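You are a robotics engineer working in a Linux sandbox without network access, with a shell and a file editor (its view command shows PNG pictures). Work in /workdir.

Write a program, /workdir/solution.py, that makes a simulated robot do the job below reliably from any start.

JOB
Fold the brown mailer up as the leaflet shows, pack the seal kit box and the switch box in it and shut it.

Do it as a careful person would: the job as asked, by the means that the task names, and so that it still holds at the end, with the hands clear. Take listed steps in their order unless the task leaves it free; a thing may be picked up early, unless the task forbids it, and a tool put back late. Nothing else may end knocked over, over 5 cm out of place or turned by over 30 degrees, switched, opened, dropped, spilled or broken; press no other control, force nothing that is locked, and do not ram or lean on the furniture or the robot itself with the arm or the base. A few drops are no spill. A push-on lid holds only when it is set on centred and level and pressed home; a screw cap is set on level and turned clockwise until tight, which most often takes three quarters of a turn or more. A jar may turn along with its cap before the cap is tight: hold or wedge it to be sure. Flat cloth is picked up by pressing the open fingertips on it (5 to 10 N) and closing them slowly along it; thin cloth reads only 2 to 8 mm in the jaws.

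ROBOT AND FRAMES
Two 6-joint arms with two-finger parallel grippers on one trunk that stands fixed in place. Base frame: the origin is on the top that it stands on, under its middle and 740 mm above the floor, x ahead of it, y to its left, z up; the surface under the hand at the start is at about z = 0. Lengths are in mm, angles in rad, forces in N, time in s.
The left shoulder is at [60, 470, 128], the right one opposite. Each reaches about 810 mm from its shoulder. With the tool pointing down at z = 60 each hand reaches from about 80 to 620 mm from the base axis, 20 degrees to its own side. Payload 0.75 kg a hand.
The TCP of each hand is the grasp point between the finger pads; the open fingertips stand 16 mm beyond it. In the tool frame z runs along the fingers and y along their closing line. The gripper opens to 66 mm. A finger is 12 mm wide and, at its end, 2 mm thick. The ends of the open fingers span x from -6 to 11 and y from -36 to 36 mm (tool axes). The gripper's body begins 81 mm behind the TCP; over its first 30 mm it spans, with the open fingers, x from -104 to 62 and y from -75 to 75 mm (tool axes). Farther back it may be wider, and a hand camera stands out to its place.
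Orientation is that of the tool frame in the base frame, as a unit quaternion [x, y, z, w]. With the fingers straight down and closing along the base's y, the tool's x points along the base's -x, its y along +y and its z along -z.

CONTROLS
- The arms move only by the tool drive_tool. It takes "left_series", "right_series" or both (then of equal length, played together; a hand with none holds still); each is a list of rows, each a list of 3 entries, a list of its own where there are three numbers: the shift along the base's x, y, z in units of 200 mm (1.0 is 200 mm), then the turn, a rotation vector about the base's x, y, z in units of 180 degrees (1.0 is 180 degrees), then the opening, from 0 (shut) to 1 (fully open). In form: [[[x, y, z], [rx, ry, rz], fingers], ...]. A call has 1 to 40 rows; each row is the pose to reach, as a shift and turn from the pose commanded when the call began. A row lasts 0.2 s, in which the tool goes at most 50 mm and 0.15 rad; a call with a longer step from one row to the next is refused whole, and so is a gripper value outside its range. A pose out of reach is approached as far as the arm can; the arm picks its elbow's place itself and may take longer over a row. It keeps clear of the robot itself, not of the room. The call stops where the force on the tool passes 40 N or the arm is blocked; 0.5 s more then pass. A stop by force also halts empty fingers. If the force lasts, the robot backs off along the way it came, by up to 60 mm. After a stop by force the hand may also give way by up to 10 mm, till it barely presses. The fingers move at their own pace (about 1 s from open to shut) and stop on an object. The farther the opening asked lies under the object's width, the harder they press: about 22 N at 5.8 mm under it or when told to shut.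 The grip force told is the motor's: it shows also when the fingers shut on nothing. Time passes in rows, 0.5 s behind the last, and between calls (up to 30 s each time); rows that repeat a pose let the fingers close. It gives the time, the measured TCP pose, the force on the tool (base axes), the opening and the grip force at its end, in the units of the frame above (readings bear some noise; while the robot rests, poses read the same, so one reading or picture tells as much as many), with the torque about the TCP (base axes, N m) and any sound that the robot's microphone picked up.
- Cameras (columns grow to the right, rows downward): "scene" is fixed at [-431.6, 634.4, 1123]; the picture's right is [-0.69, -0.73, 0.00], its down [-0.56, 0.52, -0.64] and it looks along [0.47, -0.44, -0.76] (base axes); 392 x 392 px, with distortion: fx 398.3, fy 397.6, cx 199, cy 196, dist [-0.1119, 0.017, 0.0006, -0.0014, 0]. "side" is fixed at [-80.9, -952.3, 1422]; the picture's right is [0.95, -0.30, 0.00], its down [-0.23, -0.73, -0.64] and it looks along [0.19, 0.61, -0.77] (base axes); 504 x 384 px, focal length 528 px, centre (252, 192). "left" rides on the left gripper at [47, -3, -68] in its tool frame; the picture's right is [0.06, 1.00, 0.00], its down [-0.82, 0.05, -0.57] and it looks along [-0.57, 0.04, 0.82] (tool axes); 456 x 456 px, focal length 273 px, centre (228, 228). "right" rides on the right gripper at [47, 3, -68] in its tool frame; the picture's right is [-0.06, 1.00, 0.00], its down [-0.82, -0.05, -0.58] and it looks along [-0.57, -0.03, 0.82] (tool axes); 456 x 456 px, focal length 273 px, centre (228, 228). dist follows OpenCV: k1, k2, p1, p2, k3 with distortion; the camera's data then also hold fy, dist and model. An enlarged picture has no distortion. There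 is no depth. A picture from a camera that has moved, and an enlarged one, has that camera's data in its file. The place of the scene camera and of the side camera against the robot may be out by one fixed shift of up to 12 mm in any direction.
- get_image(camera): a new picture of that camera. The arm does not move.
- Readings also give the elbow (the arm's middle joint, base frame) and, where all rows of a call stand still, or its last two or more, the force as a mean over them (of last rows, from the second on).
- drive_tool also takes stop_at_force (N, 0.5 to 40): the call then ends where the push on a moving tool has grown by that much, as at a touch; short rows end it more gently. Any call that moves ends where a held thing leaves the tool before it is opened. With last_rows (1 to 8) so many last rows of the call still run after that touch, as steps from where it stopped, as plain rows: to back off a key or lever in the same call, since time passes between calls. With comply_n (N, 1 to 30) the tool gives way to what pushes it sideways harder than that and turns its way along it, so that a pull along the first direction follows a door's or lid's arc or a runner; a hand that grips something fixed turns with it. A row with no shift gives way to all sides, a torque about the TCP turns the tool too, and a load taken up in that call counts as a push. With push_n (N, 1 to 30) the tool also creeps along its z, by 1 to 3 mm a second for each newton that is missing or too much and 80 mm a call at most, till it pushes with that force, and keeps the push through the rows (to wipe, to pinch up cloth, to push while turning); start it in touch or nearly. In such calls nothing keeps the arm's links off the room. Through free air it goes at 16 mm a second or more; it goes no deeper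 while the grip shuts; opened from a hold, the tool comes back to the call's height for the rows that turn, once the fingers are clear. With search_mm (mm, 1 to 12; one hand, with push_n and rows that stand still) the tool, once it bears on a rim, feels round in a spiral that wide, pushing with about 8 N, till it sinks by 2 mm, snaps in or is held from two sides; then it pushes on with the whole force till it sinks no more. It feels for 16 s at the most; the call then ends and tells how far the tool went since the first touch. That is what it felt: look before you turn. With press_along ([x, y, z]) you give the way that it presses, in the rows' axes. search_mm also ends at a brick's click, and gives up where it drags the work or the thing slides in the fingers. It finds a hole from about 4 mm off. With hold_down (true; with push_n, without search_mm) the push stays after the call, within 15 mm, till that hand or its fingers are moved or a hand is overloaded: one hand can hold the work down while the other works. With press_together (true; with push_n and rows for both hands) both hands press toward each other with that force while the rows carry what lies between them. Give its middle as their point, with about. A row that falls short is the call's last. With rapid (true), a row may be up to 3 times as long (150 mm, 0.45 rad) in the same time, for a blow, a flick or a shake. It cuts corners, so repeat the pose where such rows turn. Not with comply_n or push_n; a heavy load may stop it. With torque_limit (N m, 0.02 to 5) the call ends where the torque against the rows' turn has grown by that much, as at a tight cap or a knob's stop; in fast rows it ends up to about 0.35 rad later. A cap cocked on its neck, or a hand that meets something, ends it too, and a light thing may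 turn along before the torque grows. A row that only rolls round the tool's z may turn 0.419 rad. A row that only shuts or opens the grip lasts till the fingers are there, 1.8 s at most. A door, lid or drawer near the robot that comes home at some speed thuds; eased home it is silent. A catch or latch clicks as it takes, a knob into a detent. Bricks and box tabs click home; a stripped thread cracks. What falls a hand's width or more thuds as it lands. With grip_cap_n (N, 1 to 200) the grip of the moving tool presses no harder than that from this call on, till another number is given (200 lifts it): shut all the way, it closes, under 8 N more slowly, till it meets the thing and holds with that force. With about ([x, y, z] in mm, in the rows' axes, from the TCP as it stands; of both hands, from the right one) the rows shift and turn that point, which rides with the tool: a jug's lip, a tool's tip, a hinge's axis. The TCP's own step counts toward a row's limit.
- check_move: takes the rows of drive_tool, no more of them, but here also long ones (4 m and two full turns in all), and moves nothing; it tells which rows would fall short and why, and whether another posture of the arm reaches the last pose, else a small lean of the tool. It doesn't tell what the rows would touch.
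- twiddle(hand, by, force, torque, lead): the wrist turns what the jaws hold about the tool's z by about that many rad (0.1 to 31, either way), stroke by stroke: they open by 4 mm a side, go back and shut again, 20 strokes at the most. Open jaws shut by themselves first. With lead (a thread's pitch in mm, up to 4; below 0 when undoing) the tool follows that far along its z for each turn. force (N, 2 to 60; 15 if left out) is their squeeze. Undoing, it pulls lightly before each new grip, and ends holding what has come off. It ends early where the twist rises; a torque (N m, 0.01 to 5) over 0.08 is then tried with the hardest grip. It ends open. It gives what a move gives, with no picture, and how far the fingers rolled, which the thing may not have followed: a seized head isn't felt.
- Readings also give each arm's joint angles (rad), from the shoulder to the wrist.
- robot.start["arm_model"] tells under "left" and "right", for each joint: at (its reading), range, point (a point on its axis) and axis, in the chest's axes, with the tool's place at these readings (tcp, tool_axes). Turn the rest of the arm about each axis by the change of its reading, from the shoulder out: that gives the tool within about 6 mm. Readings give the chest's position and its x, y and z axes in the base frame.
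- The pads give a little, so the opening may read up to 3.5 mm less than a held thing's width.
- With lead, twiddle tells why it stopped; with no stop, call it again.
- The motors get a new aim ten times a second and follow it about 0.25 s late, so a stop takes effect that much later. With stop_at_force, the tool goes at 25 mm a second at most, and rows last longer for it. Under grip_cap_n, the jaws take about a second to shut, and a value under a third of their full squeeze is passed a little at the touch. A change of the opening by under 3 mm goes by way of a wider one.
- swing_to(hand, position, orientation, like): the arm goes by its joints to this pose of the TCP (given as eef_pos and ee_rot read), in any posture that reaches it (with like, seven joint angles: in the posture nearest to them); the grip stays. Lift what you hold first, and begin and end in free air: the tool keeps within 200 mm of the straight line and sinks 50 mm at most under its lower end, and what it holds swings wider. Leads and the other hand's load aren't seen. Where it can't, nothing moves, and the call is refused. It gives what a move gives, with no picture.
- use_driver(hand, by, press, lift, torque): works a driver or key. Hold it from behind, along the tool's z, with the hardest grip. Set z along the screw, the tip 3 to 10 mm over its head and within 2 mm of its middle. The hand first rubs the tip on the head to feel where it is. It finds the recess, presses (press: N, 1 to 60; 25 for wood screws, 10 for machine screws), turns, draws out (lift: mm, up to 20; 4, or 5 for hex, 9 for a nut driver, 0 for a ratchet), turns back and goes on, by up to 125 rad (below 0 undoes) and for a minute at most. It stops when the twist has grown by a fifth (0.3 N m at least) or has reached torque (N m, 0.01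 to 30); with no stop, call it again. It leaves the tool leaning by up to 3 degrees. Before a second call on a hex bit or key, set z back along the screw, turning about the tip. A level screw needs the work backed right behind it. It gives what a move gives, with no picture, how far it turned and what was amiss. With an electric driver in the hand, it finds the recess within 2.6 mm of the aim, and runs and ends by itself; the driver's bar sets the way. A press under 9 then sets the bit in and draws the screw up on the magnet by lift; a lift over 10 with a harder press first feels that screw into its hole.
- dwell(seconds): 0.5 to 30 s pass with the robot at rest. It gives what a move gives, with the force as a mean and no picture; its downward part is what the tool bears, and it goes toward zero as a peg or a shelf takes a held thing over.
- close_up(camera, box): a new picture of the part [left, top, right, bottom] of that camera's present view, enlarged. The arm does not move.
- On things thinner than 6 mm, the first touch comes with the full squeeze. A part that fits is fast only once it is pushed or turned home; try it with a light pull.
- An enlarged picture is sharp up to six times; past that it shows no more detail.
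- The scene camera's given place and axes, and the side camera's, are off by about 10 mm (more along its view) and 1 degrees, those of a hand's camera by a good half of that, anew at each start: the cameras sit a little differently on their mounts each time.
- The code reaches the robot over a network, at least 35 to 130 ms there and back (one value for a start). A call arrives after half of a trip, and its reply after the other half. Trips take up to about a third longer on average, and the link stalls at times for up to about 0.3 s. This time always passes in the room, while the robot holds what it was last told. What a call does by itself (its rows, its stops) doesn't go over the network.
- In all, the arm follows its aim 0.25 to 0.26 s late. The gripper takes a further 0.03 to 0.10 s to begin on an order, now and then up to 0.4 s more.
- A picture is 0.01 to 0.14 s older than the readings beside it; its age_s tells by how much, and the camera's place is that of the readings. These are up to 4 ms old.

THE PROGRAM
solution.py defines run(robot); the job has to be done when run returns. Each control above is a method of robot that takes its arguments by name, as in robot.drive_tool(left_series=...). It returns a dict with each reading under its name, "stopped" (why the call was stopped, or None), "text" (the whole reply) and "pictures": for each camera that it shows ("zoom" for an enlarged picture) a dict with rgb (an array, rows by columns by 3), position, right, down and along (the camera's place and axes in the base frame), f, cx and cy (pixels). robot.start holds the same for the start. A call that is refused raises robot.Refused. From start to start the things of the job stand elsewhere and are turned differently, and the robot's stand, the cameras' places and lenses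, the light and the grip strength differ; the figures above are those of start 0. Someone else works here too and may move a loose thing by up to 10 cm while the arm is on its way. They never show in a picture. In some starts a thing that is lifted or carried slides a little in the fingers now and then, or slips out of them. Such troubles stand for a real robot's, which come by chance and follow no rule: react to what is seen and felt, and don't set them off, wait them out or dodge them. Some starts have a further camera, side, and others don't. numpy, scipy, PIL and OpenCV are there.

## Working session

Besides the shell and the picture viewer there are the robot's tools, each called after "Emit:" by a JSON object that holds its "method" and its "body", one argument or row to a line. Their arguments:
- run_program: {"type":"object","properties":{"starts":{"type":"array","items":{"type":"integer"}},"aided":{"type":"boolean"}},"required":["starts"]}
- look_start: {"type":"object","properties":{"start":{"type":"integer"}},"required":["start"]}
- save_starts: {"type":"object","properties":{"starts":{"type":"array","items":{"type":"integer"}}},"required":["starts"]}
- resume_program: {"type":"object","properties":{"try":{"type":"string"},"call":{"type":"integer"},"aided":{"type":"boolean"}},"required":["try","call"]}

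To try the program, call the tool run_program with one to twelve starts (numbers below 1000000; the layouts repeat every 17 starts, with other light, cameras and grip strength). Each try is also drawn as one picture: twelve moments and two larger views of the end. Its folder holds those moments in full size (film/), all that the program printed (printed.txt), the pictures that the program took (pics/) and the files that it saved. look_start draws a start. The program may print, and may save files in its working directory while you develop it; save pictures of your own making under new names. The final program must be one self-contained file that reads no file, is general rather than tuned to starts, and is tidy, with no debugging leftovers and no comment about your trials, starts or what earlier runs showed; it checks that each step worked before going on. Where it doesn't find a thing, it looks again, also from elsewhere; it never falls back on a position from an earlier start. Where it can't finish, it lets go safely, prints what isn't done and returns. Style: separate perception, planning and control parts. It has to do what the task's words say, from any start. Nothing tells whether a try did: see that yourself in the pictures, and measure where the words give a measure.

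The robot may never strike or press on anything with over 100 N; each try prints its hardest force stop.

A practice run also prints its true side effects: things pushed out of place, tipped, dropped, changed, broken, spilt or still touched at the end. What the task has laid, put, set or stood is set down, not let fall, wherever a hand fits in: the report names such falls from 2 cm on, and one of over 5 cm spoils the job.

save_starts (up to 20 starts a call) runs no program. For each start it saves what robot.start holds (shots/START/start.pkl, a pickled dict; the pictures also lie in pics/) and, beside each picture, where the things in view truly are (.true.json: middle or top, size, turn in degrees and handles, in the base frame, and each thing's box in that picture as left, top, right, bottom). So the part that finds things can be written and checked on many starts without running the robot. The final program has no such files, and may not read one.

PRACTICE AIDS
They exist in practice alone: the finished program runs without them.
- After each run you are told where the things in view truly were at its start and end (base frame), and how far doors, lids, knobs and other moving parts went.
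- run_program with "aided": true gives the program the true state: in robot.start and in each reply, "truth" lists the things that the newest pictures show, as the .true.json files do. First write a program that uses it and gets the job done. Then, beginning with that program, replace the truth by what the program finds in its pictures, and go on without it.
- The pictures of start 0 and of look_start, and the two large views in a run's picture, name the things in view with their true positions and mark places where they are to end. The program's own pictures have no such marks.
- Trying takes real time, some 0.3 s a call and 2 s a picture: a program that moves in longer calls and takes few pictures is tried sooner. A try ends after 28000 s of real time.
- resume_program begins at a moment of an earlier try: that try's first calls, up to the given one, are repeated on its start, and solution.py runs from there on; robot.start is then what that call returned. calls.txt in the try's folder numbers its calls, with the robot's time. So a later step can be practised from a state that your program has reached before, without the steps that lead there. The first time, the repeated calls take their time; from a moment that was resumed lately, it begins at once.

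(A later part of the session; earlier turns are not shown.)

```bash
cd /workdir; cat src/10_geometry.py src/20_mailer.py src/30_arm.py src/40_planner.py src/50_motion.py
```

```text
"""Fold a roll-end mailer, pack two boxes in it and shut it.

Parts, in order: geometry and models, planning, control, perception, the job.
Lengths are in mm. Angles are in degrees, except for joint angles (rad).
"""
from collections import namedtuple
from itertools import product

import cv2
import numpy as np
from scipy.ndimage import distance_transform_edt, map_coordinates
from scipy.optimize import least_squares
from scipy.spatial import ConvexHull, cKDTree
from scipy.spatial.transform import Rotation

# =============================================================== geometry

UP = np.array([0.0, 0.0, 1.0])
SIGN = {'left': 1.0, 'right': -1.0}
OTHER = {'left': 'right', 'right': 'left'}
END = {'back': 1.0, 'front': -1.0}


class Mishap(Exception):
    """A step did not go as planned; it may be tried again after a new look."""


class Unfinished(Exception):
    """A step could not be done, even after several tries."""


def unit(v):
    v = np.asarray(v, float)
    return v / np.linalg.norm(v)


def sin(a):
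    return np.sin(np.radians(a))


def cos(a):
    return np.cos(np.radians(a))


def wrapped(a, period=360.0):
    return (a + period / 2) % period - period / 2


def rotvec(R):
    return cv2.Rodrigues(R)[0].ravel()


def rotation(v):
    return cv2.Rodrigues(np.asarray(v, float))[0]


def rot_y(a):
    c, s = np.cos(a), np.sin(a)
    return np.array([[c, 0, s], [0, 1, 0], [-s, 0, c]])


def rot_z(a):
    c, s = np.cos(a), np.sin(a)
    return np.array([[c, -s, 0], [s, c, 0], [0, 0, 1]])


def yawed(degrees):
    return rot_z(np.radians(degrees))


def aim(body, x):
    """Tool axes with the gripper's body lying toward `body` and its x axis near `x`."""
    z = -unit(body)
    x = unit(np.asarray(x, float) - z * (z @ x))
    return np.column_stack([x, np.cross(z, x), z])


def tween(keys, step):
    """The key tuples with others put between them, no two more than `step` apart."""
    keys = np.array(keys, float)
    out = [keys[0]]
    for a, b in zip(keys, keys[1:]):
        n = max(1, int(np.ceil(np.abs(b - a).max() / step)))
        out += [a + (b - a) * k / n for k in range(1, n + 1)]
    return out


def cuboid(x, y, z):
    return np.array(list(product(x, y, z)), float)


def surface_points(corners, spacing):
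    """Points that cover the convex hull of the corners."""
    corners = np.array(corners, float)
    points = []
    for a, b, c in corners[ConvexHull(corners).simplices]:
        n = int(max(np.linalg.norm(e) for e in (b - a, c - a, c - b)) / spacing) + 1
        points += [a + (b - a) * i / n + (c - a) * j / n for i in range(n + 1) for j in range(n + 1 - i)]
    points = np.array(points)
    _, keep = np.unique(np.round(points / (0.7 * spacing)), axis=0, return_index=True)
    return np.vstack([points[keep], corners])


# =============================================================== the mailer
# Its frame: u runs from the front wall toward the lid, v to the left, w up.

CARD = 3.0
WALL_U, EAR_V, LID_U, TUCK_U, WING_V = 61.5, 95.0, 129.5, 249.0, 87.0
OUTER_V, TOP_V, INNER_V, EAR_EDGE_V = 98.3, 166.3, 173.2, 152.0
Panel = namedtuple('Panel', 'parent outward crease outline')


def rectangle(u0, u1, v0, v1):
    return [(u0, v0), (u1, v0), (u1, v1), (u0, v1)]


def mirrored(outline, su, sv):
    return [(su * u, sv * v) for u, v in outline]


def symmetric(half):
    return half + mirrored(half[::-1], 1, -1)


def cut_panels():
    """The panels of the blank as they lie when it is flat; parents come first."""
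    wing = [(132.5, 87), (133, 91), (138, 103), (146, 114.5), (157, 126), (170, 137), (184, 145.4),
            (222, 145.4), (242.5, 87)]
    ear = [(65, 95), (65, 149), (67, 152), (112, 152), (126, 128), (127, 95)]
    inner = [(57, INNER_V), (57, 239), (44, 239), (43, 242), (23, 242), (22, 239)]
    panels = {
        'base': Panel(None, None, 0, rectangle(-WALL_U, WALL_U, -OUTER_V, OUTER_V)),
        'back': Panel('base', (1, 0), WALL_U, rectangle(WALL_U, LID_U, -EAR_V, EAR_V)),
        'lid': Panel('back', (1, 0), LID_U, rectangle(LID_U, TUCK_U, -WING_V, WING_V)),
        'tuck': Panel('lid', (1, 0), TUCK_U,
                      symmetric([(310, 64), (308, 72), (301, 79.5), (292, 82.3), (TUCK_U, 82.3)])),
        'front': Panel('base', (-1, 0), WALL_U, symmetric([(-WALL_U, 95), (-129, 95), (-129, 10), (-122, 7)])),
    }
    for side, s in SIGN.items():
        panels[f'{side} wing'] = Panel('lid', (0, s), WING_V, mirrored(wing, 1, s))
        for end, e in END.items():
            panels[f'{side} {end} ear'] = Panel(end, (0, s), EAR_V, mirrored(ear, e, s))
        panels[f'{side} outer'] = Panel('base', (0, s), OUTER_V, rectangle(-WALL_U, WALL_U, s * OUTER_V, s * TOP_V))
        panels[f'{side} top'] = Panel(f'{side} outer', (0, s), TOP_V, rectangle(-57.5, 57.5, s * TOP_V, s * INNER_V))
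        panels[f'{side} inner'] = Panel(f'{side} top', (0, s), INNER_V,
                                        mirrored(inner, 1, s) + mirrored(inner[::-1], -1, s))
    return panels


PANELS = cut_panels()
CREASES = [name for name in PANELS if name != 'base']


class Mailer:
    """One state of the mailer: where its base lies and how far each crease is folded."""

    def __init__(self, x, y, yaw, angles=None):
        self.x, self.y, self.yaw = float(x), float(y), float(yaw)
        self.angles = {name: float((angles or {}).get(name, 0.0)) for name in CREASES}
        self.axes = yawed(yaw)
        self._frames = {'base': (self.axes, np.array([self.x, self.y, 0.0]))}

    def __getitem__(self, crease):
        return self.angles[crease]

    def bent(self, angles):
        return Mailer(self.x, self.y, self.yaw, {**self.angles, **angles})

    def placed(self, x, y, yaw):
        return Mailer(x, y, yaw, self.angles)

    def frame(self, name):
        """Rotation and shift that take a panel from the flat blank to where it is."""
        if name not in self._frames:
            panel = PANELS[name]
            du, dv = panel.outward
            fold = rotation(np.array([dv, -du, 0.0]) * np.radians(self.angles[name]))
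            hinge = np.array([du * panel.crease, dv * panel.crease, CARD / 2])
            R, t = self.frame(panel.parent)
            self._frames[name] = (R @ fold, t + R @ (hinge - fold @ hinge))
        return self._frames[name]

    def point(self, name, u, v, w=CARD / 2):
        R, t = self.frame(name)
        return t + R @ (u, v, w)

    def at(self, u, v, w):
        return self.point('base', u, v, w)


# =============================================================== the arms

JOINT_LOW = np.array([-3.054, -1.815, 0.035, -3.054, -1.8326, -3.054])
JOINT_HIGH = np.array([3.054, 1.2217, 3.1067, 3.054, 2.199, 3.054])
UPPER_ARM, FOREARM, WRIST_TO_TCP = np.array([59.55, 0.0, 300.0]), 300.0, 199.7
FULL_GAP = 66.0
TIP = np.array([2.5, 0.0, 16.0])
Way = namedtuple('Way', 'P R gap mailer')


def way(place, R, gap, mailer=None, point=TIP):
    """A waypoint that puts a point of the tool at a place, with the mailer as it should then be."""
    return Way(np.asarray(place, float) - R @ point, R, float(gap), mailer)


def shifted(w, shift):
    return w._replace(P=w.P + shift)


def backed(w, distance):
    return shifted(w, -distance * w.R[:, 2])


def fingertip(gap, side):
    """The inner edge of the end of one finger, in the tool frame."""
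    return TIP + (0.0, side * gap / 2, 0.0)


def shoulder(hand):
    return np.array([60.0, 470.0 * SIGN[hand], 128.0])


def linkage(hand, q):
    """TCP, tool axes, a point on each joint's axis, and those axes, for the drawn geometry."""
    s = -SIGN[hand]
    base = rot_z(s * q[0])
    upper = base @ rot_y(q[1])
    fore = upper @ rot_y(q[2])
    rolled = fore @ rot_z(s * q[3])
    pitched = rolled @ rot_y(q[4])
    tool = pitched @ rot_z(s * q[5])
    start = shoulder(hand)
    elbow = start + upper @ UPPER_ARM
    wrist = elbow + fore[:, 2] * FOREARM
    axes = np.array([s * UP, base[:, 1], base[:, 1], s * fore[:, 2], rolled[:, 1], s * pitched[:, 2]])
    return wrist + tool[:, 2] * WRIST_TO_TCP, tool, np.array([start, start, elbow, wrist, wrist, wrist]), axes


def reach_wrist(hand, wrist):
    """The first three joints that put the wrist at a place, or None."""
    offset = wrist - shoulder(hand)
    radius, upper = np.hypot(*offset[:2]), np.linalg.norm(UPPER_ARM)
    c = (offset @ offset - upper ** 2 - FOREARM ** 2) / (2 * upper * FOREARM)
    if abs(c) > 1:
        return None
    bend, kink = np.arccos(c), np.arctan2(UPPER_ARM[0], UPPER_ARM[2])
    pitch = np.arctan2(radius, offset[2]) - np.arctan2(FOREARM * np.sin(bend), upper + FOREARM * c)
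    return np.array([-SIGN[hand] * np.arctan2(offset[1], offset[0]), pitch - kink, bend + kink])


def solve_joints(hand, P, R, flipped):
    """Joint angles for a pose, with the wrist bent one way or the other; None if out of reach."""
    s = -SIGN[hand]
    q = reach_wrist(hand, P - R[:, 2] * WRIST_TO_TCP)
    if q is None:
        return None
    M = (rot_z(s * q[0]) @ rot_y(q[1] + q[2])).T @ R
    roll, pitch, spin = np.arctan2(M[1, 2], M[0, 2]), np.arccos(np.clip(M[2, 2], -1, 1)), np.arctan2(M[2, 1], -M[2, 0])
    if flipped:
        roll, pitch, spin = roll - np.copysign(np.pi, roll), -pitch, spin - np.copysign(np.pi, spin)
    return np.array([*q, s * roll, pitch, s * spin])


class Arm:
    """One arm as it truly is: the errors of its readings, and how its joints sag and stick.

    `errors` holds six joint offsets, the turn and shift of the hand camera on its mount,
    and the turn and shift of the arm's foot.
    """
    GIVE = 1 / np.array([130.0, 490.0, 600.0, 42.0, 100.0, 20.0])
    SAG = np.radians([0, 0.21, 0.118, 0.4, 0.35, 0])
    STICK = np.radians([0.2, 0.6, 0.3, 0.2, 0.28, 0.28])
    STICK_PER_LOAD = np.radians([0, 0.082, 0.08, 0, 0, 0])

    def __init__(self, hand):
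        self.hand = hand
        self.errors = np.zeros(18)
        self.foot = shoulder(hand) * (1, 1, 0)
        self.q = np.zeros(6)
        self.heading = np.zeros(6)
        self.bias = np.zeros(6)
        self.push = np.zeros(3)
        self.gap = FULL_GAP
        self.commanded = None

    def pose(self, q, errors=None):
        e = self.errors if errors is None else errors
        P, R = linkage(self.hand, q + e[:6])[:2]
        tilt = rotation(e[12:15])
        return self.foot + tilt @ (P - self.foot) + e[15:18], tilt @ R

    def joints(self, P, R, flipped):
        e = self.errors
        tilt = rotation(e[12:15])
        q = solve_joints(self.hand, tilt.T @ (P - e[15:18] - self.foot) + self.foot, tilt.T @ R, flipped)
        return None if q is None else q - e[:6]

    def weight_torques(self, q):
        _, R, points, axes = linkage(self.hand, q)
        start, elbow, wrist = points[[0, 2, 3]]
        masses = [(0.79, start + (elbow - start) * 0.7, 1), (0.32, elbow + (wrist - elbow) * 0.35, 2),
                  (0.41, elbow + (wrist - elbow) * 0.84, 3), (0.115, wrist + R[:, 2] * 47, 4),
                  (0.42, wrist + R @ (-34, 0, 95), 5), (0.18, wrist + R[:, 2] * 145, 5)]
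        torques = np.zeros(6)
        for mass, centre, last in masses:
            moments = np.cross((centre - points) / 1000, (0, 0, -9.81 * mass))
            torques[:last + 1] += (axes * moments).sum(1)[:last + 1]
        return torques

    def order_for(self, q):
        """The joint command that brings the joints to q next, and makes the tip push as asked."""
        P, R, points, axes = linkage(self.hand, q + self.errors[:6])
        bias = (axes * np.cross((P + R @ TIP - points) / 1000, self.push)).sum(1) * self.GIVE
        self.heading = np.clip(self.heading + (q + bias - self.q - self.bias) / np.radians(0.08), -1, 1)
        self.q, self.bias = q, bias
        weight = self.weight_torques(q)
        return q - self.SAG * weight + self.heading * (self.STICK + self.STICK_PER_LOAD * np.abs(weight)) + bias

    def rest_at(self, q):
        self.q, self.heading, self.bias, self.push = q, np.zeros(6), np.zeros(6), np.zeros(3)
        self.commanded = linkage(self.hand, q)[:2]


# =============================================================== planning

def finger_corners(gap, side):
    return np.array([(2.5 + a * min(6 + 0.305 * d, 27), side * (gap / 2 + y), 16 - d)
                     for d in (0, 70, 90) for a in (-1, 1) for y in (0.087 * d, 2 + 0.4 * d)])


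HAND_PARTS = [cuboid((-28, 28), (-75, 75), (-81, -111)), cuboid((35, 66), (-20, 20), (-60, -100)),
              cuboid((-110, -20), (-25, 25), (-81, -150)), cuboid((-35, 35), (-35, 35), (-111, -215))]
HAND_POINTS = np.vstack([surface_points(part, 14) for part in HAND_PARTS])
FINGER_POINTS = surface_points(finger_corners(0, 1), 9)
MAST_RADIUS, MAST_FOOT, LINK_RADIUS, SHOULDER_RADIUS = 25.0, 50.0, 38.0, 105.0
Plan = namedtuple('Plan', 'hand flipped margin option')


def outline_distances(outline, origin=400):
    picture = np.ones((2 * origin, 2 * origin), np.uint8)
    cv2.fillPoly(picture, [np.round(np.array(outline)[:, ::-1] + origin).astype(np.int32)], 0)
    return distance_transform_edt(picture).astype(np.float32)


PANEL_DISTANCES = {name: outline_distances(panel.outline) for name, panel in PANELS.items()}


def panel_distance(mailer, name, points):
    R, t = mailer.frame(name)
    local = (points - t) @ R
    index = np.clip(np.round(local[:, :2]).astype(int) + 400, 0, 799)
    beside = PANEL_DISTANCES[name][index[:, 0], index[:, 1]]
    return np.hypot(beside, np.maximum(np.abs(local[:, 2] - CARD / 2) - CARD, 0))


def hand_points(P, R, gap):
    """Points on the gripper's body, and points on its fingers."""
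    finger = FINGER_POINTS + (0, gap / 2, 0)
    return P + HAND_POINTS @ R.T, P + np.vstack([finger, finger * (1, -1, 1)]) @ R.T


def link_points(hand, q):
    start, elbow, wrist = linkage(hand, q)[2][[0, 2, 3]]
    return np.vstack([np.linspace(start, elbow, 8)[3:], np.linspace(elbow, wrist, 10)])


class Planner:
    """Rates hand paths by their room from joint limits, the robot, the mailer and other things."""

    def __init__(self, arms):
        self.arms = arms
        self.table = None

    def other_arm(self, hand):
        arm = self.arms[OTHER[hand]]
        return (cKDTree(np.vstack(hand_points(*arm.pose(arm.q), arm.gap))[::2]),
                cKDTree(link_points(arm.hand, arm.q)))

    def room(self, hand, q, gap, mailer, touched=(), other=None):
        """Distances (mm) from the arm to all that it must keep off; the fingers may touch some panels."""
        body, fingers = hand_points(*self.arms[hand].pose(q), gap)
        whole, links = np.vstack([body, fingers]), link_points(hand, q)
        from_mast = np.hypot(whole[:, 0], whole[:, 1]) - np.where(whole[:, 2] < 100, MAST_FOOT, MAST_RADIUS)
        from_shoulder = np.hypot(whole[:, 0] - 60, np.abs(whole[:, 1]) - 470) + np.maximum(whole[:, 2] - 220, 0)
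        room = {'table': body[:, 2].min() if 'base' in touched else whole[:, 2].min(),
                'mast': min(from_mast.min(), np.hypot(links[:, 0], links[:, 1]).min() - MAST_RADIUS - LINK_RADIUS) - 8,
                'shoulder': min(from_shoulder.min() - SHOULDER_RADIUS, (2.7 - q[2]) * 100)}
        if self.table is not None:
            room['things'] = min(self.table.room(body if 'things' in touched else whole),
                                 self.table.room(links) - LINK_RADIUS)
        if other is not None:
            sparse = whole[::3]
            room['other arm'] = min(other[0].query(sparse, distance_upper_bound=150)[0].min(),
                                    other[0].query(links, distance_upper_bound=150)[0].min() - LINK_RADIUS,
                                    other[1].query(sparse, distance_upper_bound=150)[0].min() - LINK_RADIUS, 100) - 10
        for name in CREASES if mailer is not None else ():
            R, t = mailer.frame(name)
            if R[2, 2] > 0.998 and abs(mailer.point(name, *PANELS[name].outline[0])[2]) < 6:
                continue
            distance = panel_distance(mailer, name, body if name in touched else whole)
            room[name] = distance.min() - 0.5 * np.count_nonzero(distance == 0)
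        return room

    def margins(self, hand, ways, flipped, touched=(), other=None):
        """The least room of each kind along a path, with the joints' room reckoned in mm too."""
        least, before = {}, None
        for w in ways:
            q = self.arms[hand].joints(w.P, w.R, flipped)
            if q is None or (before is not None and np.abs(q - before).max() > 2.5):
                return {'reach': -100.0}
            before = q
            room = self.room(hand, q, w.gap, w.mailer, ('base', *touched), other)
            room['joints'] = min((q - JOINT_LOW).min(), (JOINT_HIGH - q).min(), q[2] - 0.5) * 100 - 3
            room['wrist'] = (abs(q[4]) - 0.18) * 80
            for kind, value in room.items():
                least[kind] = min(least.get(kind, np.inf), value)
        return least

    @staticmethod
    def soft_least(margins):
        values = np.minimum(list(margins.values()), 40.0)
        return -5.0 * np.log(np.exp(-values / 5.0).sum())

    def choose(self, options, path_of, touched=(), beside_other=False):
        """The best of the options. Each begins with a hand; path_of(*option) gives its waypoints."""
        best = None
        for option in options:
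            hand, ways = option[0], path_of(*option)
            other = self.other_arm(hand) if beside_other else None
            for flipped in (False, True):
                margin = self.soft_least(self.margins(hand, ways, flipped, touched, other))
                if best is None or margin > best.margin:
                    best = Plan(hand, flipped, margin, option)
        return best

    def raised(self, hand, q, height, radius=None, bearing=None):
        """q with the wrist moved up to a height, and drawn in or round if asked."""
        offset = linkage(hand, q)[2][3] - shoulder(hand)
        up = max(offset[2], height - shoulder(hand)[2])
        out = min(np.hypot(*offset[:2]), 470.0, np.sqrt(max(575 ** 2 - up ** 2, 0))) if radius is None else radius
        angle = np.arctan2(offset[1], offset[0]) if bearing is None else -SIGN[hand] * bearing
        wrist = shoulder(hand) + (out * np.cos(angle), out * np.sin(angle), up)
        first = reach_wrist(hand, wrist)
        return q if first is None else np.r_[first, q[3:]]

    def route(self, hand, goal, gap, mailer, touched=()):
        """Postures to swing through, the goal included, that keep the arm clear on its way there."""
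        start, other = self.arms[hand].q, self.other_arm(hand)

        def clearance(q):
            return min(self.room(hand, q, gap, mailer, touched, other).values())

        wanted = min(25.0, clearance(start) - 3, clearance(goal) - 3)
        routes = [[goal]]
        for height in (340, 440, 520):
            a, b = self.raised(hand, start, height), self.raised(hand, goal, height)
            routes += [[a, goal], [b, goal], [a, b, goal]]
        for bearing in (0.4, -0.1):
            c, d = (self.raised(hand, q, 480, 330, bearing) for q in (start, goal))
            routes += [[c, d, goal], [self.raised(hand, start, 480), c, d, self.raised(hand, goal, 480), goal]]
        best = (-np.inf, None)
        for route in routes:
            least = np.inf
            for q in tween([start, *route], 0.1)[1:-1]:
                least = min(least, clearance(q))
                if least <= best[0]:
                    break
            if least >= wanted:
                return route
            if least > best[0]:
                best = (least, route)
        if best[0] < min(0.0, wanted - 10):
            raise Mishap(f'no clear way for the {hand} arm')
        return best[1]


# =============================================================== control

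class Rig:
    """Moves the arms along waypoints given in the true base frame."""

    def __init__(self, robot):
        self.robot = robot
        self.reading = robot.start
        self.arms = {hand: Arm(hand) for hand in SIGN}
        self.planner = Planner(self.arms)
        self.heard = ''
        for hand, arm in self.arms.items():
            arm.rest_at(self.joints(hand))

    def joints(self, hand):
        return np.array(self.reading[f'{hand}_joint angles'])[[0, 1, 3, 4, 5, 6]]

    def gap(self, hand):
        return self.reading[f'{hand}_finger_gap']

    def here(self, hand):
        arm = self.arms[hand]
        return Way(*arm.pose(arm.q), arm.gap, None)

    def call(self, control, hands=(), **arguments):
        try:
            self.reading = getattr(self.robot, control)(**arguments)
        except self.robot.Refused as refusal:
            self.give_up(hands, f'{control} was refused: {refusal}')
        self.heard += self.reading['text']
        if self.reading['stopped'] or 'out of reach' in self.reading['text']:
            self.give_up(hands, self.reading['stopped'] or 'a pose was out of reach')

    def give_up(self, hands, why):
        for hand in hands:
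            self.arms[hand].rest_at(self.joints(hand))
        raise Mishap(why)

    def wait(self, seconds):
        for _ in range(-(-seconds // 30)):
            self.call('dwell', seconds=min(seconds, 30))

    def swing(self, hand, goal):
        """Joint-space move, in pieces short enough for the tool to keep near its straight line."""
        arm = self.arms[hand]
        path = np.array([linkage(hand, q)[0] for q in np.linspace(arm.q, goal, 9)])
        bulge = np.linalg.norm(path - np.linspace(path[0], path[-1], 9), axis=1).max()
        if bulge > 150 or path[:, 2].min() < min(path[0, 2], path[-1, 2]) - 35:
            self.swing(hand, (arm.q + goal) / 2)
            return self.swing(hand, goal)
        order = arm.order_for(goal)
        P, R = linkage(hand, order)[:2]
        self.call('swing_to', [hand], hand=hand, position=P.tolist(),
                  orientation=Rotation.from_matrix(R).as_quat().tolist(), like=[*order[:2], 0.0, *order[2:]])
        arm.commanded = (P, R)

    def travel(self, hand, w, flipped, mailer, touched=()):
        """Through free air to a waypoint; the grip stays as it is."""
        goal = self.arms[hand].joints(w.P, w.R, flipped)
        if goal is None:
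            raise Mishap('a pose is out of reach')
        self.travel_to(hand, goal, mailer, touched)

    def travel_to(self, hand, goal, mailer, touched=()):
        if np.abs(goal - self.arms[hand].q).max() > 0.01:
            for q in self.planner.route(hand, goal, self.arms[hand].gap, mailer, touched):
                self.swing(hand, q)

    def follow(self, hand, ways, step=20.0, turn=7.0, hold=0, **options):
        """Along straight lines through the waypoints, by at most `step` mm and `turn` degrees a row."""
        arm = self.arms[hand]
        flipped = arm.q[4] + arm.errors[4] < 0
        last, q, targets = self.here(hand), arm.q, []
        for w in ways:
            goal = arm.joints(w.P, w.R, flipped)
            if goal is None:
                raise Mishap('a pose is out of reach')
            shift, spin = w.P - last.P, rotvec(w.R @ last.R.T)
            n = int(max(np.linalg.norm(shift) / step, np.degrees(np.linalg.norm(spin)) / turn,
                        np.abs(goal - q).max() / 0.2) - 1e-3) + 1
            targets += [(arm.joints(last.P + shift * k / n, rotation(spin * k / n) @ last.R, flipped), w.gap)
                        for k in range(1, n + 1)]
            last, q = w, goal
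        rows, (P0, R0) = [], arm.commanded
        for q, gap in targets + targets[-1:] * hold:
            P, R = linkage(hand, arm.order_for(q))[:2]
            spin = rotvec(R @ R0.T)
            n = int(max(np.linalg.norm(P - P0) / 48, np.linalg.norm(spin) / 0.145)) + 1
            rows += [(P0 + (P - P0) * k / n, rotation(spin * k / n) @ R0, gap) for k in range(1, n + 1)]
            P0, R0 = P, R
        for first in range(0, len(rows), 20):
            part, (P0, R0) = rows[first:first + 20], arm.commanded
            series = [[((P - P0) / 200).tolist(), (rotvec(R @ R0.T) / np.pi).tolist(), gap / FULL_GAP]
                      for P, R, gap in part]
            arm.gap = part[-1][2]
            self.call('drive_tool', [hand], **{f'{hand}_series': series}, **options)
            arm.commanded = part[-1][:2]

    def grip(self, hand, gap, force=200):
        self.follow(hand, [self.here(hand)._replace(gap=gap)], hold=3, grip_cap_n=force)

    def open(self, hand):
        if self.arms[hand].gap < FULL_GAP:
            self.grip(hand, FULL_GAP)

    def rise(self, hand, bearing):
        """Up out of everything's way, and round to a bearing from the shoulder (rad, inward)."""
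        q = self.planner.raised(hand, self.arms[hand].q, 560)
        high = self.planner.raised(hand, q, 560, 260, bearing)
        for goal in (q, np.r_[high[:3], 0.0, np.pi - 0.1 - high[1] - high[2], 0.0]):
            if np.abs(goal - self.arms[hand].q).max() > 0.05:
                self.swing(hand, goal)

    def press(self, hand, newtons):
        """From the next move on, the fingertips bear down with this force."""
        self.arms[hand].push = -newtons * UP

    def feel(self, hand, w, point):
        """Touch down at a waypoint; how much higher than planned a point of the tool came to rest."""
        self.follow(hand, [shifted(w, 6 * UP), shifted(w, 2 * UP)])
        self.press(hand, 10)
        self.follow(hand, [shifted(w, -UP)], hold=1)
        P, R = self.arms[hand].pose(self.joints(hand))
        self.press(hand, 0)
        self.follow(hand, [shifted(w, 7 * UP)])
        return (P + R @ point - w.P - w.R @ point)[2]
```

```bash
cd /workdir; cat src/60_vision.py src/70_paths.py
```

```text
# =============================================================== perception

SLOTS = [rectangle(19.5 * e, 45.5 * e, 89 * s, 94.5 * s) for e in (1, -1) for s in (1, -1)]
BOX_SIZES = {'seal kit box': (100.0, 50.0, 20.0), 'switch box': (85.0, 45.0, 21.0)}
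Box = namedtuple('Box', 'name x y yaw floor')
Matches = namedtuple('Matches', 'samples faces pixels normals weights score rims found')


def outline_samples(spacing):
    """Points along all panels' outlines: the panel's number, the place, and the way out of the panel."""
    rows = []
    for number, panel in enumerate(PANELS.values()):
        for outline, sense in [(panel.outline, 1)] + [(slot, -1) for slot in SLOTS if panel.parent is None]:
            corners = np.array(outline, np.float32)
            sense *= np.sign(cv2.contourArea(corners, oriented=True))
            for a, b in zip(corners, np.roll(corners, -1, 0)):
                count, out = int(np.linalg.norm(b - a) / spacing), sense * unit((b[1] - a[1], a[0] - b[0], 0))
                rows += [(number, *(a + (b - a) * (k + 0.5) / count), CARD / 2, *out) for k in range(count)]
    rows = np.array(rows)
    return rows[:, 0].astype(int), rows[:, 1:4], rows[:, 4:]


def panel_masks():
    masks = np.array([distances == 0 for distances in PANEL_DISTANCES.values()])
    for (u0, v0), _, (u1, v1), _ in np.round(SLOTS).astype(int) + 400:
        masks[0, min(u0, u1):max(u0, u1), min(v0, v1):max(v0, v1)] = False
    return masks


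EDGE_PANEL, EDGE_POINT, EDGE_OUT = outline_samples(4.5)
PANEL_MASKS = panel_masks()
FACE_SAMPLES = np.argwhere(PANEL_MASKS[:, ::14, 1::14]) * (1, 14, 14) - (0, 400, 399)


def panel_frames(mailer):
    R, t = zip(*map(mailer.frame, PANELS))
    return np.array(R), np.array(t)


def placed_points(frames, panels, points):
    return np.einsum('nij,nj->ni', frames[0][panels], points) + frames[1][panels]


def face_points(mailer):
    """Points spread over all panels."""
    flat = np.column_stack([FACE_SAMPLES[:, 1:], np.full(len(FACE_SAMPLES), CARD / 2)])
    return placed_points(panel_frames(mailer), FACE_SAMPLES[:, 0], flat)


def first_hits(frames, origin, through):
    """The first panel on each ray through a point, and how far along it is hit (1 is at the point)."""
    R, t = frames
    start = np.einsum('pj,pjk->pk', origin - t, R)[:, None]
    heading = (through - origin) @ R
    along = (CARD / 2 - start[..., 2]) / (heading[..., 2] + 1e-9)
    u, v = (np.clip(start[..., k] + along * heading[..., k] + 400.5, 0, 799).astype(int) for k in (0, 1))
    along[~PANEL_MASKS[np.arange(len(R))[:, None], u, v] | (along < 0)] = np.inf
    return along.argmin(0), along.min(0)


def box_corners(box):
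    length, width, height = BOX_SIZES[box.name]
    corners = cuboid((-length / 2, length / 2), (-width / 2, width / 2), (0, height))
    return corners @ yawed(box.yaw).T + (box.x, box.y, box.floor)


def sampled(picture, pixels, smooth=True):
    where = (pixels if pixels.ndim == 3 else pixels[:, None]).astype(np.float32) - 0.5
    values = cv2.remap(picture, where, None, cv2.INTER_LINEAR if smooth else cv2.INTER_NEAREST)
    return values.reshape(pixels.shape[:-1])


UNSEEN, TABLE, BROWN, ORANGE, BLUE, PALE = range(6)
BOX_COLOURS = {'seal kit box': ORANGE, 'switch box': BLUE}


class View:
    """A picture, sorted by colour, with the pinhole camera that took it. The robot counts as UNSEEN."""

    def __init__(self, picture, position, axes):
        self.position, self.axes = position, axes
        self.f, self.centre = picture['f'], np.array([picture['cx'], picture['cy']])
        r, g, b = cv2.split(cv2.GaussianBlur(picture['rgb'].astype(np.float32), (0, 0), 0.8))
        self.warmth, self.light = r - b, np.log(r + g + b + 15)
        red, yellow = (r - g) / (r + g + b + 15), (g - b) / (r + g + b + 15)
        self.kinds = np.full(r.shape, PALE, np.uint8)
        self.kinds[(yellow - red > 0.11) & (yellow > 0.012) & (red < -0.03) & (2 * g - r - b > 20)] = TABLE
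        self.kinds[(red > -0.003) & (yellow > 0.04) & (red + yellow > 0.06) & (r - b > 14)] = BROWN
        self.kinds[(red > 0.15) & (yellow > 0.07)] = ORANGE
        self.kinds[(red + yellow < -0.2) & (b > 70)] = BLUE
        dark = ((self.kinds == PALE) & (r + g + b < 390)).astype(np.uint8)
        dark = cv2.dilate(cv2.morphologyEx(dark, cv2.MORPH_OPEN, np.ones((7, 7))), np.ones((5, 5)))
        self.kinds[dark > 0] = UNSEEN

    def project(self, points):
        local = (points - self.position) @ self.axes
        return np.clip(self.centre + self.f * local[..., :2] / np.maximum(local[..., 2:], 1e-3), -9e3, 9e3)

    def kinds_at(self, points):
        """What the picture shows at each of the points."""
        return sampled(self.kinds, self.project(points), smooth=False)

    def match(self, mailer, reach):
        """Pair the visible edges of a mailer with the nearest edges in the picture, up to `reach` pixels off.

        A rim is an edge with no card behind it; the others show as a change of shade.
        """
        frames = panel_frames(mailer)
        axes, points = frames[0][EDGE_PANEL], placed_points(frames, EDGE_PANEL, EDGE_POINT)
        out, up, sight = np.einsum('nij,nj->ni', axes, EDGE_OUT), axes[:, :, 2], points - self.position
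        distance = np.linalg.norm(sight, axis=1)
        across = np.cross(sight, np.cross(up, out))
        across *= (np.sign((across * out).sum(1)) / np.linalg.norm(across, axis=1))[:, None]
        beside = points + across * (CARD / 2 + 2.5 * distance / self.f)[:, None]
        behind, depth = first_hits(frames, self.position, beside)
        gap, rim = (depth - 1) * distance, np.isinf(depth)
        level = (np.abs((frames[0][behind, :, 2] * up).sum(1)) > 0.85) & (np.abs(gap) < 25)
        seen = ((first_hits(frames, self.position, points)[1] - 1) * distance > -4) & ~level & (gap > -15)
        faces = -np.sign((sight * up).sum(1)) * np.where((sight * out).sum(1) < 0, CARD / 6, CARD / 2)
        pixels = self.project(points + up * faces[:, None])
        seen &= sampled(self.kinds, pixels, smooth=False) != UNSEEN
        samples = np.flatnonzero(seen)
        if not len(samples):
            return Matches(samples, samples, np.zeros((0, 2)), np.zeros((0, 2)), samples, 0.0, samples, samples)
        pixels, rim = pixels[seen], rim[seen]
        along = (self.project(points + np.cross(up, out)) - self.project(points))[seen]
        normals = along[:, ::-1] * (1, -1) / (np.linalg.norm(along, axis=1) + 1e-9)[:, None]
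        normals *= np.sign(((self.project(beside) - self.project(points))[seen] * normals).sum(1))[:, None]
        offsets, strength = self.steps(pixels, normals, rim, reach)
        found = strength > 0.25
        astray = np.isin(sampled(self.kinds, pixels - normals * (reach + 1), smooth=False), (TABLE, PALE))
        gain = strength * np.exp(-(offsets / reach) ** 2)
        score = (np.where(rim, gain - 0.4, 0.6 * gain - 0.15) - 0.6 * (astray & ~found)).sum()
        return Matches(samples[found], faces[seen][found], (pixels + normals * offsets[:, None])[found], normals[found],
                       (strength * np.where(rim, 1.0, 0.3))[found], score, samples[rim], samples[rim & found])

    def steps(self, pixels, normals, rim, reach):
        """The offset and strength (0 to 1) of the likeliest edge on a short line across each pixel."""
        offsets = np.arange(-reach - 3, reach + 4)
        lines = pixels[:, None] + normals[:, None] * offsets[:, None]
        kinds = sampled(self.kinds, lines + normals[:, None] / 2, smooth=False)
        warmth, light = sampled(self.warmth, lines), sampled(self.light, lines)
        fall = np.where(rim[:, None], (warmth[:, 1:-3] - warmth[:, 3:-1]) / 26,
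                        np.abs(light[:, 1:-3] - light[:, 3:-1]) / 0.22)
        before, here, after = fall[:, :-2], fall[:, 1:-1], fall[:, 2:]
        inside, outside = kinds[:, :-6], kinds[:, 5:-1]
        fits = (inside == BROWN) & (outside != UNSEEN) & ((outside != BROWN) == rim[:, None])
        peaks = np.where(fits & (here >= before) & (here >= after), here, 0.0)
        offsets = offsets[3:-3] + 0.5 * (before - after) / np.minimum(before - 2 * here + after, -1e-6)
        best = (np.minimum(peaks, 1.5) * np.exp(-np.minimum(offsets / reach, 9) ** 2)).argmax(1)
        rows = np.arange(len(best))
        return np.clip(offsets[rows, best], -reach, reach), np.minimum(peaks[rows, best], 1.0)

    def misses(self, frames, matches):
        """How far (pixels) each matched edge lies from its partner in the picture."""
        points = EDGE_POINT[matches.samples] + np.outer(matches.faces, UP)
        pixels = self.project(placed_points(frames, EDGE_PANEL[matches.samples], points))
        return ((pixels - matches.pixels) * matches.normals).sum(1)

    def align(self, mailer, slack):
        """Move the camera till the flat blank fits; how well that is known, or None if it does not fit."""
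        seen, real = face_points(locate(mailer, [self], 70, 9)), face_points(mailer)
        shown = self.kinds_at(seen) != UNSEEN
        if np.count_nonzero(shown) < 40:
            return None
        rays = [(points[shown] - self.position) / np.linalg.norm(points[shown] - self.position, axis=1)[:, None]
                for points in (real, seen)]
        self.axes = axes = Rotation.align_vectors(*rays)[0].as_matrix() @ self.axes
        frames, position = panel_frames(mailer), self.position
        spread, x = np.repeat([0.08, slack], 3), np.zeros(6)

        def misses(x):
            self.axes, self.position = rotation(x[:3]) @ axes, position + x[3:]
            return self.misses(frames, matches)

        for reach in (16, 12, 8, 6, 4, 3, 2):
            matches = self.match(mailer, reach)
            x, information = settle(misses, matches.weights, x, np.zeros(6), spread, reach / 3)
            close = np.count_nonzero(np.abs(misses(x)) < 1)
        return information if close > max(60, 0.5 * len(matches.rims)) else None


def settle(misses, weights, x, mean, spread, scale, rounds=2):
    """Robust least squares for x, whose entries may stray from their mean by about their spread.

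    Misses well over `scale` hardly count. Gives x and its information matrix.
    """
    for _ in range(rounds):
        r = misses(x)
        J = np.column_stack([(misses(x + step) - r) * 1e3 for step in np.diag(spread / 1e3)])
        w = weights / (1 + (r / scale) ** 2) ** 2 / scale ** 2
        information = J.T @ (J * w[:, None]) + np.eye(len(x))
        x = x - spread * np.linalg.solve(information, J.T @ (w * r) + (x - mean) / spread)
    return x, information / np.outer(spread, spread)


def sheet(x, y, z):
    return np.stack(np.broadcast_arrays(x[:, None], y[None, :], z), axis=-1)


def locate(mailer, views, shift, turn, cell=5.0):
    """The place, within a shift and turn, where the mailer covers most card and least else."""
    points, n = face_points(mailer.placed(0, 0, 0)), int(shift / cell)
    margin = int(np.hypot(points[:, 0], points[:, 1]).max() / cell) + 2
    offsets, levels = np.arange(-n - margin, n + margin + 1) * cell, np.round(points[:, 2] / 8).astype(int)
    votes = np.array([0, -1, 1, 0, 0, -1], np.float32)
    layers = {k: sum(votes[view.kinds_at(sheet(mailer.x + offsets, mailer.y + offsets, 8.0 * k + 1))] for view in views)
              for k in set(levels)}
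    best = (-np.inf,)
    for yaw in mailer.yaw + np.arange(-turn, turn + 1, 3.0):
        cells = np.round(points @ yawed(yaw).T / cell).astype(int) + margin
        score = sum(layers[k][i:i + 2 * n + 1, j:j + 2 * n + 1] for k, (i, j, _) in zip(levels, cells))
        i, j = np.unravel_index(score.argmax(), score.shape)
        best = max(best, (score[i, j], mailer.x + (i - n) * cell, mailer.y + (j - n) * cell, wrapped(yaw)))
    return mailer.placed(*best[1:])


def refined(mailer, views, reaches):
    """The nearest state of the mailer whose edges lie on those in the pictures."""
    def state(x):
        return Mailer(*x[:3], dict(zip(CREASES, x[3:])))

    def misses(x):
        frames = panel_frames(state(x))
        return np.concatenate([view.misses(frames, m) for view, m in zip(views, matches)])

    mean = x = np.array([mailer.x, mailer.y, mailer.yaw] + [mailer[name] for name in CREASES])
    spread = np.array([10.0, 10.0, 5.0] + [0.7 if name.endswith('top') else 2.0 for name in CREASES])
    for reach in reaches:
        matches = [view.match(state(x), reach) for view in views]
        x, _ = settle(misses, np.concatenate([m.weights for m in matches]), x, mean, spread, reach / 2.5)
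    return state(x)


def likeness(mailer, views, reach):
    return sum(view.match(mailer, reach).score for view in views)


def scanned(mailer, views, crease):
    """The mailer with one crease at the angle that fits the pictures best."""
    step = 3.0 if crease in ('back', 'lid') else 6.0
    states = [mailer] + [mailer.bent({crease: angle}) for angle in np.arange(0, 136, step)]
    return max(states, key=lambda state: likeness(state, views, 6))


def share_found(mailer, views):
    """The share of the mailer's rims that the pictures show where they should be."""
    matches = [view.match(mailer, 3) for view in views]
    return sum(len(m.found) for m in matches) / max(sum(len(m.rims) for m in matches), 60)


def fitted(guesses, views, doubtful):
    """The state of the mailer that the pictures show, sought from the best of some guesses."""
    def improved(state, creases):
        state = refined(locate(state, views, 120, 33), views, (10, 6))
        for crease in creases:
            state = scanned(state, views, crease)
        return refined(state, views, (6, 4, 3, 3))

    best = None
    for guess, creases in [(guess, doubtful) for guess in guesses] + [(None, CREASES)] * 2:
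        state = improved(guess or best, creases)
        best = max(best or state, state, key=lambda state: likeness(state, views, 4))
        if share_found(best, views) > 0.68:
            break
    return best


def outline_of(view, box):
    """The box as the camera would see it, from 0 to 1."""
    picture = np.zeros(view.kinds.shape, np.uint8)
    corners = np.round((view.project(box_corners(box)) - 0.5) * 16).astype(np.int32)
    cv2.fillConvexPoly(picture, cv2.convexHull(corners), 255, cv2.LINE_AA, 4)
    return picture.astype(np.float32) / 255


def spot_box(name, views, cells, floor):
    """The cell over which the pictures show most of a box's colour, if any does."""
    kinds = np.array([view.kinds_at(cells + (floor + 18) * UP) for view in views])
    share = (kinds == BOX_COLOURS[name]).sum(0) / ((kinds != UNSEEN).sum(0) + 0.5)
    share = cv2.GaussianBlur(share.astype(np.float32), (0, 0), 20 / np.linalg.norm(cells[1, 0] - cells[0, 0]))
    x, y, _ = cells[np.unravel_index(share.argmax(), share.shape)]
    return Box(name, x, y, 0.0, floor) if share.max() > 0.06 else None


def fit_box(guess, view):
    """The box whose outline best covers what is neither table nor card near the guess, or None."""
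    votes = np.array([0, -1, -1, -1, -1, 0.7], np.float32)
    votes[BOX_COLOURS[guess.name]] = 1
    votes = votes[view.kinds]

    def cover(box):
        return float((outline_of(view, box) * votes).sum())

    box = max((guess._replace(yaw=yaw) for yaw in range(0, 180, 10)), key=cover)
    for step in (8, 8, 4, 4, 2, 2, 1, 0.5):
        box = max((box._replace(x=box.x + step * i, y=box.y + step * j, yaw=box.yaw + step * k)
                   for i, j, k in product((0, -1, 1), repeat=3)), key=cover)
    return box if cover(box) > 0.55 * outline_of(view, box).sum() else None


class Table:
    """The table top and what stands on it, carved out of pictures: space is empty where table shows through it."""
    CELL, TALLEST = 10.0, 290.0
    CELLS = sheet(np.arange(-400, 850, CELL), np.arange(-850, 850, CELL), 0.0)

    def __init__(self, views, blank):
        empty = self.shows_table(views, self.CELLS) | self.near(face_points(blank), 25)
        self.top = np.zeros(empty.shape, np.uint8)
        solid = cv2.morphologyEx(empty.astype(np.uint8), cv2.MORPH_OPEN, np.ones((5, 5)))
        cv2.fillConvexPoly(self.top, cv2.convexHull(cv2.findNonZero(solid)), 1)
        robot = self.near([shoulder(hand) for hand in SIGN], 170) | self.near([(0, 0, 0)], 70)
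        standing = cv2.morphologyEx((self.top & ~empty & ~robot).astype(np.uint8), cv2.MORPH_OPEN, np.ones((3, 3))) > 0
        self.heights = np.zeros(empty.shape)
        for z in np.arange(self.CELL, self.TALLEST + 1, self.CELL):
            self.heights[standing] = z
            if standing.any():
                standing[standing] = ~self.shows_table(views, self.CELLS[standing] + z * UP)
        self.boxes, self.distances = {}, None
        self.update()

    @staticmethod
    def shows_table(views, points):
        return sum(view.kinds_at(points) == TABLE for view in views) > (len(views) > 12)

    def near(self, points, distance):
        return cKDTree(np.array(points)[:, :2]).query(self.CELLS[..., :2])[0] < distance

    def under(self, box, margin):
        return self.near(surface_points(box_corners(box), 8), margin)

    def note(self, box):
        """A loose box lies here now."""
        self.heights[self.under(box, 35) & (self.heights < 100)] = 0
        self.boxes[box.name] = box
        self.update()

    def forget(self, name):
        del self.boxes[name]
        self.update()

    def update(self):
        heights = self.heights.copy()
        for box in self.boxes.values():
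            heights[self.under(box, 3)] = box_corners(box)[:, 2].max()
        levels = np.arange(0, self.TALLEST + 100, self.CELL)
        self.distances = distance_transform_edt(levels >= heights[..., None]).astype(np.float32) * self.CELL

    def index(self, points):
        return ((points - self.CELLS[0, 0]) / self.CELL).T

    def room(self, points):
        """The least distance from the points to a thing on the table."""
        distances = map_coordinates(self.distances, self.index(points), order=1, mode='nearest')
        return distances.min() - self.CELL / 2 - 0.5 * np.count_nonzero(distances < 2)

    def carries(self, points):
        """Whether the table top lies under all the points."""
        return map_coordinates(self.top, self.index(points)[:2], order=0).all()

# =============================================================== hand paths for the folds

Grasp = namedtuple('Grasp', 'panel point slant facing')


def pinch_way(mailer, grasp, gap=0.0):
    """The fingers pinch a panel at a point; the hand lies in the panel's plane, toward `slant`."""
    R, _ = mailer.frame(grasp.panel)
    body = np.array([cos(grasp.slant), sin(grasp.slant), 0.0])
    return way(mailer.point(grasp.panel, *grasp.point), R @ aim(body, grasp.facing * np.cross(UP, body)), gap, mailer)


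def fold_ways(mailer, grasp, creases, keys, step=6.0):
    """The pinched panel is led through the key angles of the creases."""
    return [pinch_way(mailer.bent(dict(zip(creases, key))), grasp) for key in tween(keys, step)]


def ear_grasp(side, end, height, out, slant, facing=1):
    s, e = SIGN[side], END[end]
    return Grasp(f'{side} {end} ear', (e * (WALL_U + height), s * (EAR_V + out)),
                 np.degrees(np.arctan2(s * cos(slant), e * sin(slant))), facing * s * e)


SPAN = 63.0


def span_way(mailer, ear, facing, tilt, outward, height, gap=SPAN):
    """One fingertip stands by a flat ear's crease, the other at its free edge; tilting lifts the edge."""
    s, e = PANELS[ear].outward[1], END[PANELS[ear].parent]
    R = mailer.axes @ aim((0, -s * sin(tilt), cos(tilt)), (facing, 0, 0))
    place = mailer.at(90 * e, s * (EAR_EDGE_V + outward - SPAN), height)
    return way(place, R, gap, mailer, fingertip(SPAN, s * facing))


def side_wall_state(mailer, side, outer, roll):
    return mailer.bent({f'{side} outer': outer, f'{side} top': roll / 2, f'{side} inner': roll / 2})


def roll_of(mailer, side):
    return mailer[f'{side} top'] + mailer[f'{side} inner']


def prise_way(mailer, side, facing, angle, reach):
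    """One fingertip bears against the edge of a flat side flap and leads it up."""
    s = SIGN[side]
    state = mailer.bent({f'{side} outer': 0, f'{side} top': 0.3 * angle, f'{side} inner': 0.7 * angle})
    R = mailer.axes @ aim((0, s * cos(70), sin(70)), (facing, 0, 0))
    return way(state.point(f'{side} inner', -8, s * (INNER_V + reach), 0.5), R, 40, state, fingertip(40, -s * facing))


# Outer wall's angle, roll of the inner wall, the fingertip's distance from the inner wall's crease,
# the hand's elevation and its opening.
ROLL_UP = [(18, 28, 57, 34, 0), (36, 35, 53, 32, 0), (55, 43, 49, 30, 0), (66, 49, 47, 32, 30), (76, 56, 45, 38, 66)]
ROLL_OVER = [ROLL_UP[-1], (87, 72, 42, 46, 66), (90, 90, 38, 53, 66), (90, 125, 42, 62, 46)]
ROLL_DOWN = [ROLL_OVER[-1], (90, 150, 45, 73, 35), (90, 165, 47, 79, 24), (90, 180, 48, 82, 13)]


def roll_way(mailer, side, facing, lean, u, outer, roll, reach, elevation, gap):
    """The upper finger leads the inner wall by its back; the lower one comes to lie on the outer wall."""
    s = SIGN[side]
    state = side_wall_state(mailer, side, outer, roll)
    R = aim((0, s * cos(elevation), sin(elevation)), (facing, 0, 0)) @ rot_y(np.radians(lean * min(outer / 80, 1)))
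    place = state.point(f'{side} inner', u, s * (INNER_V + reach), 0)
    return way(place, mailer.axes @ R, gap, state, fingertip(gap, s * facing))


def box_way(box, turn, height, gap, mailer=None):
    """The fingers stand on either side of a box, across its width, their tips at a height over its floor."""
    R = aim(UP, (cos(box.yaw + turn), sin(box.yaw + turn), 0))
    return way((box.x, box.y, box.floor + height), R, gap, mailer)
```

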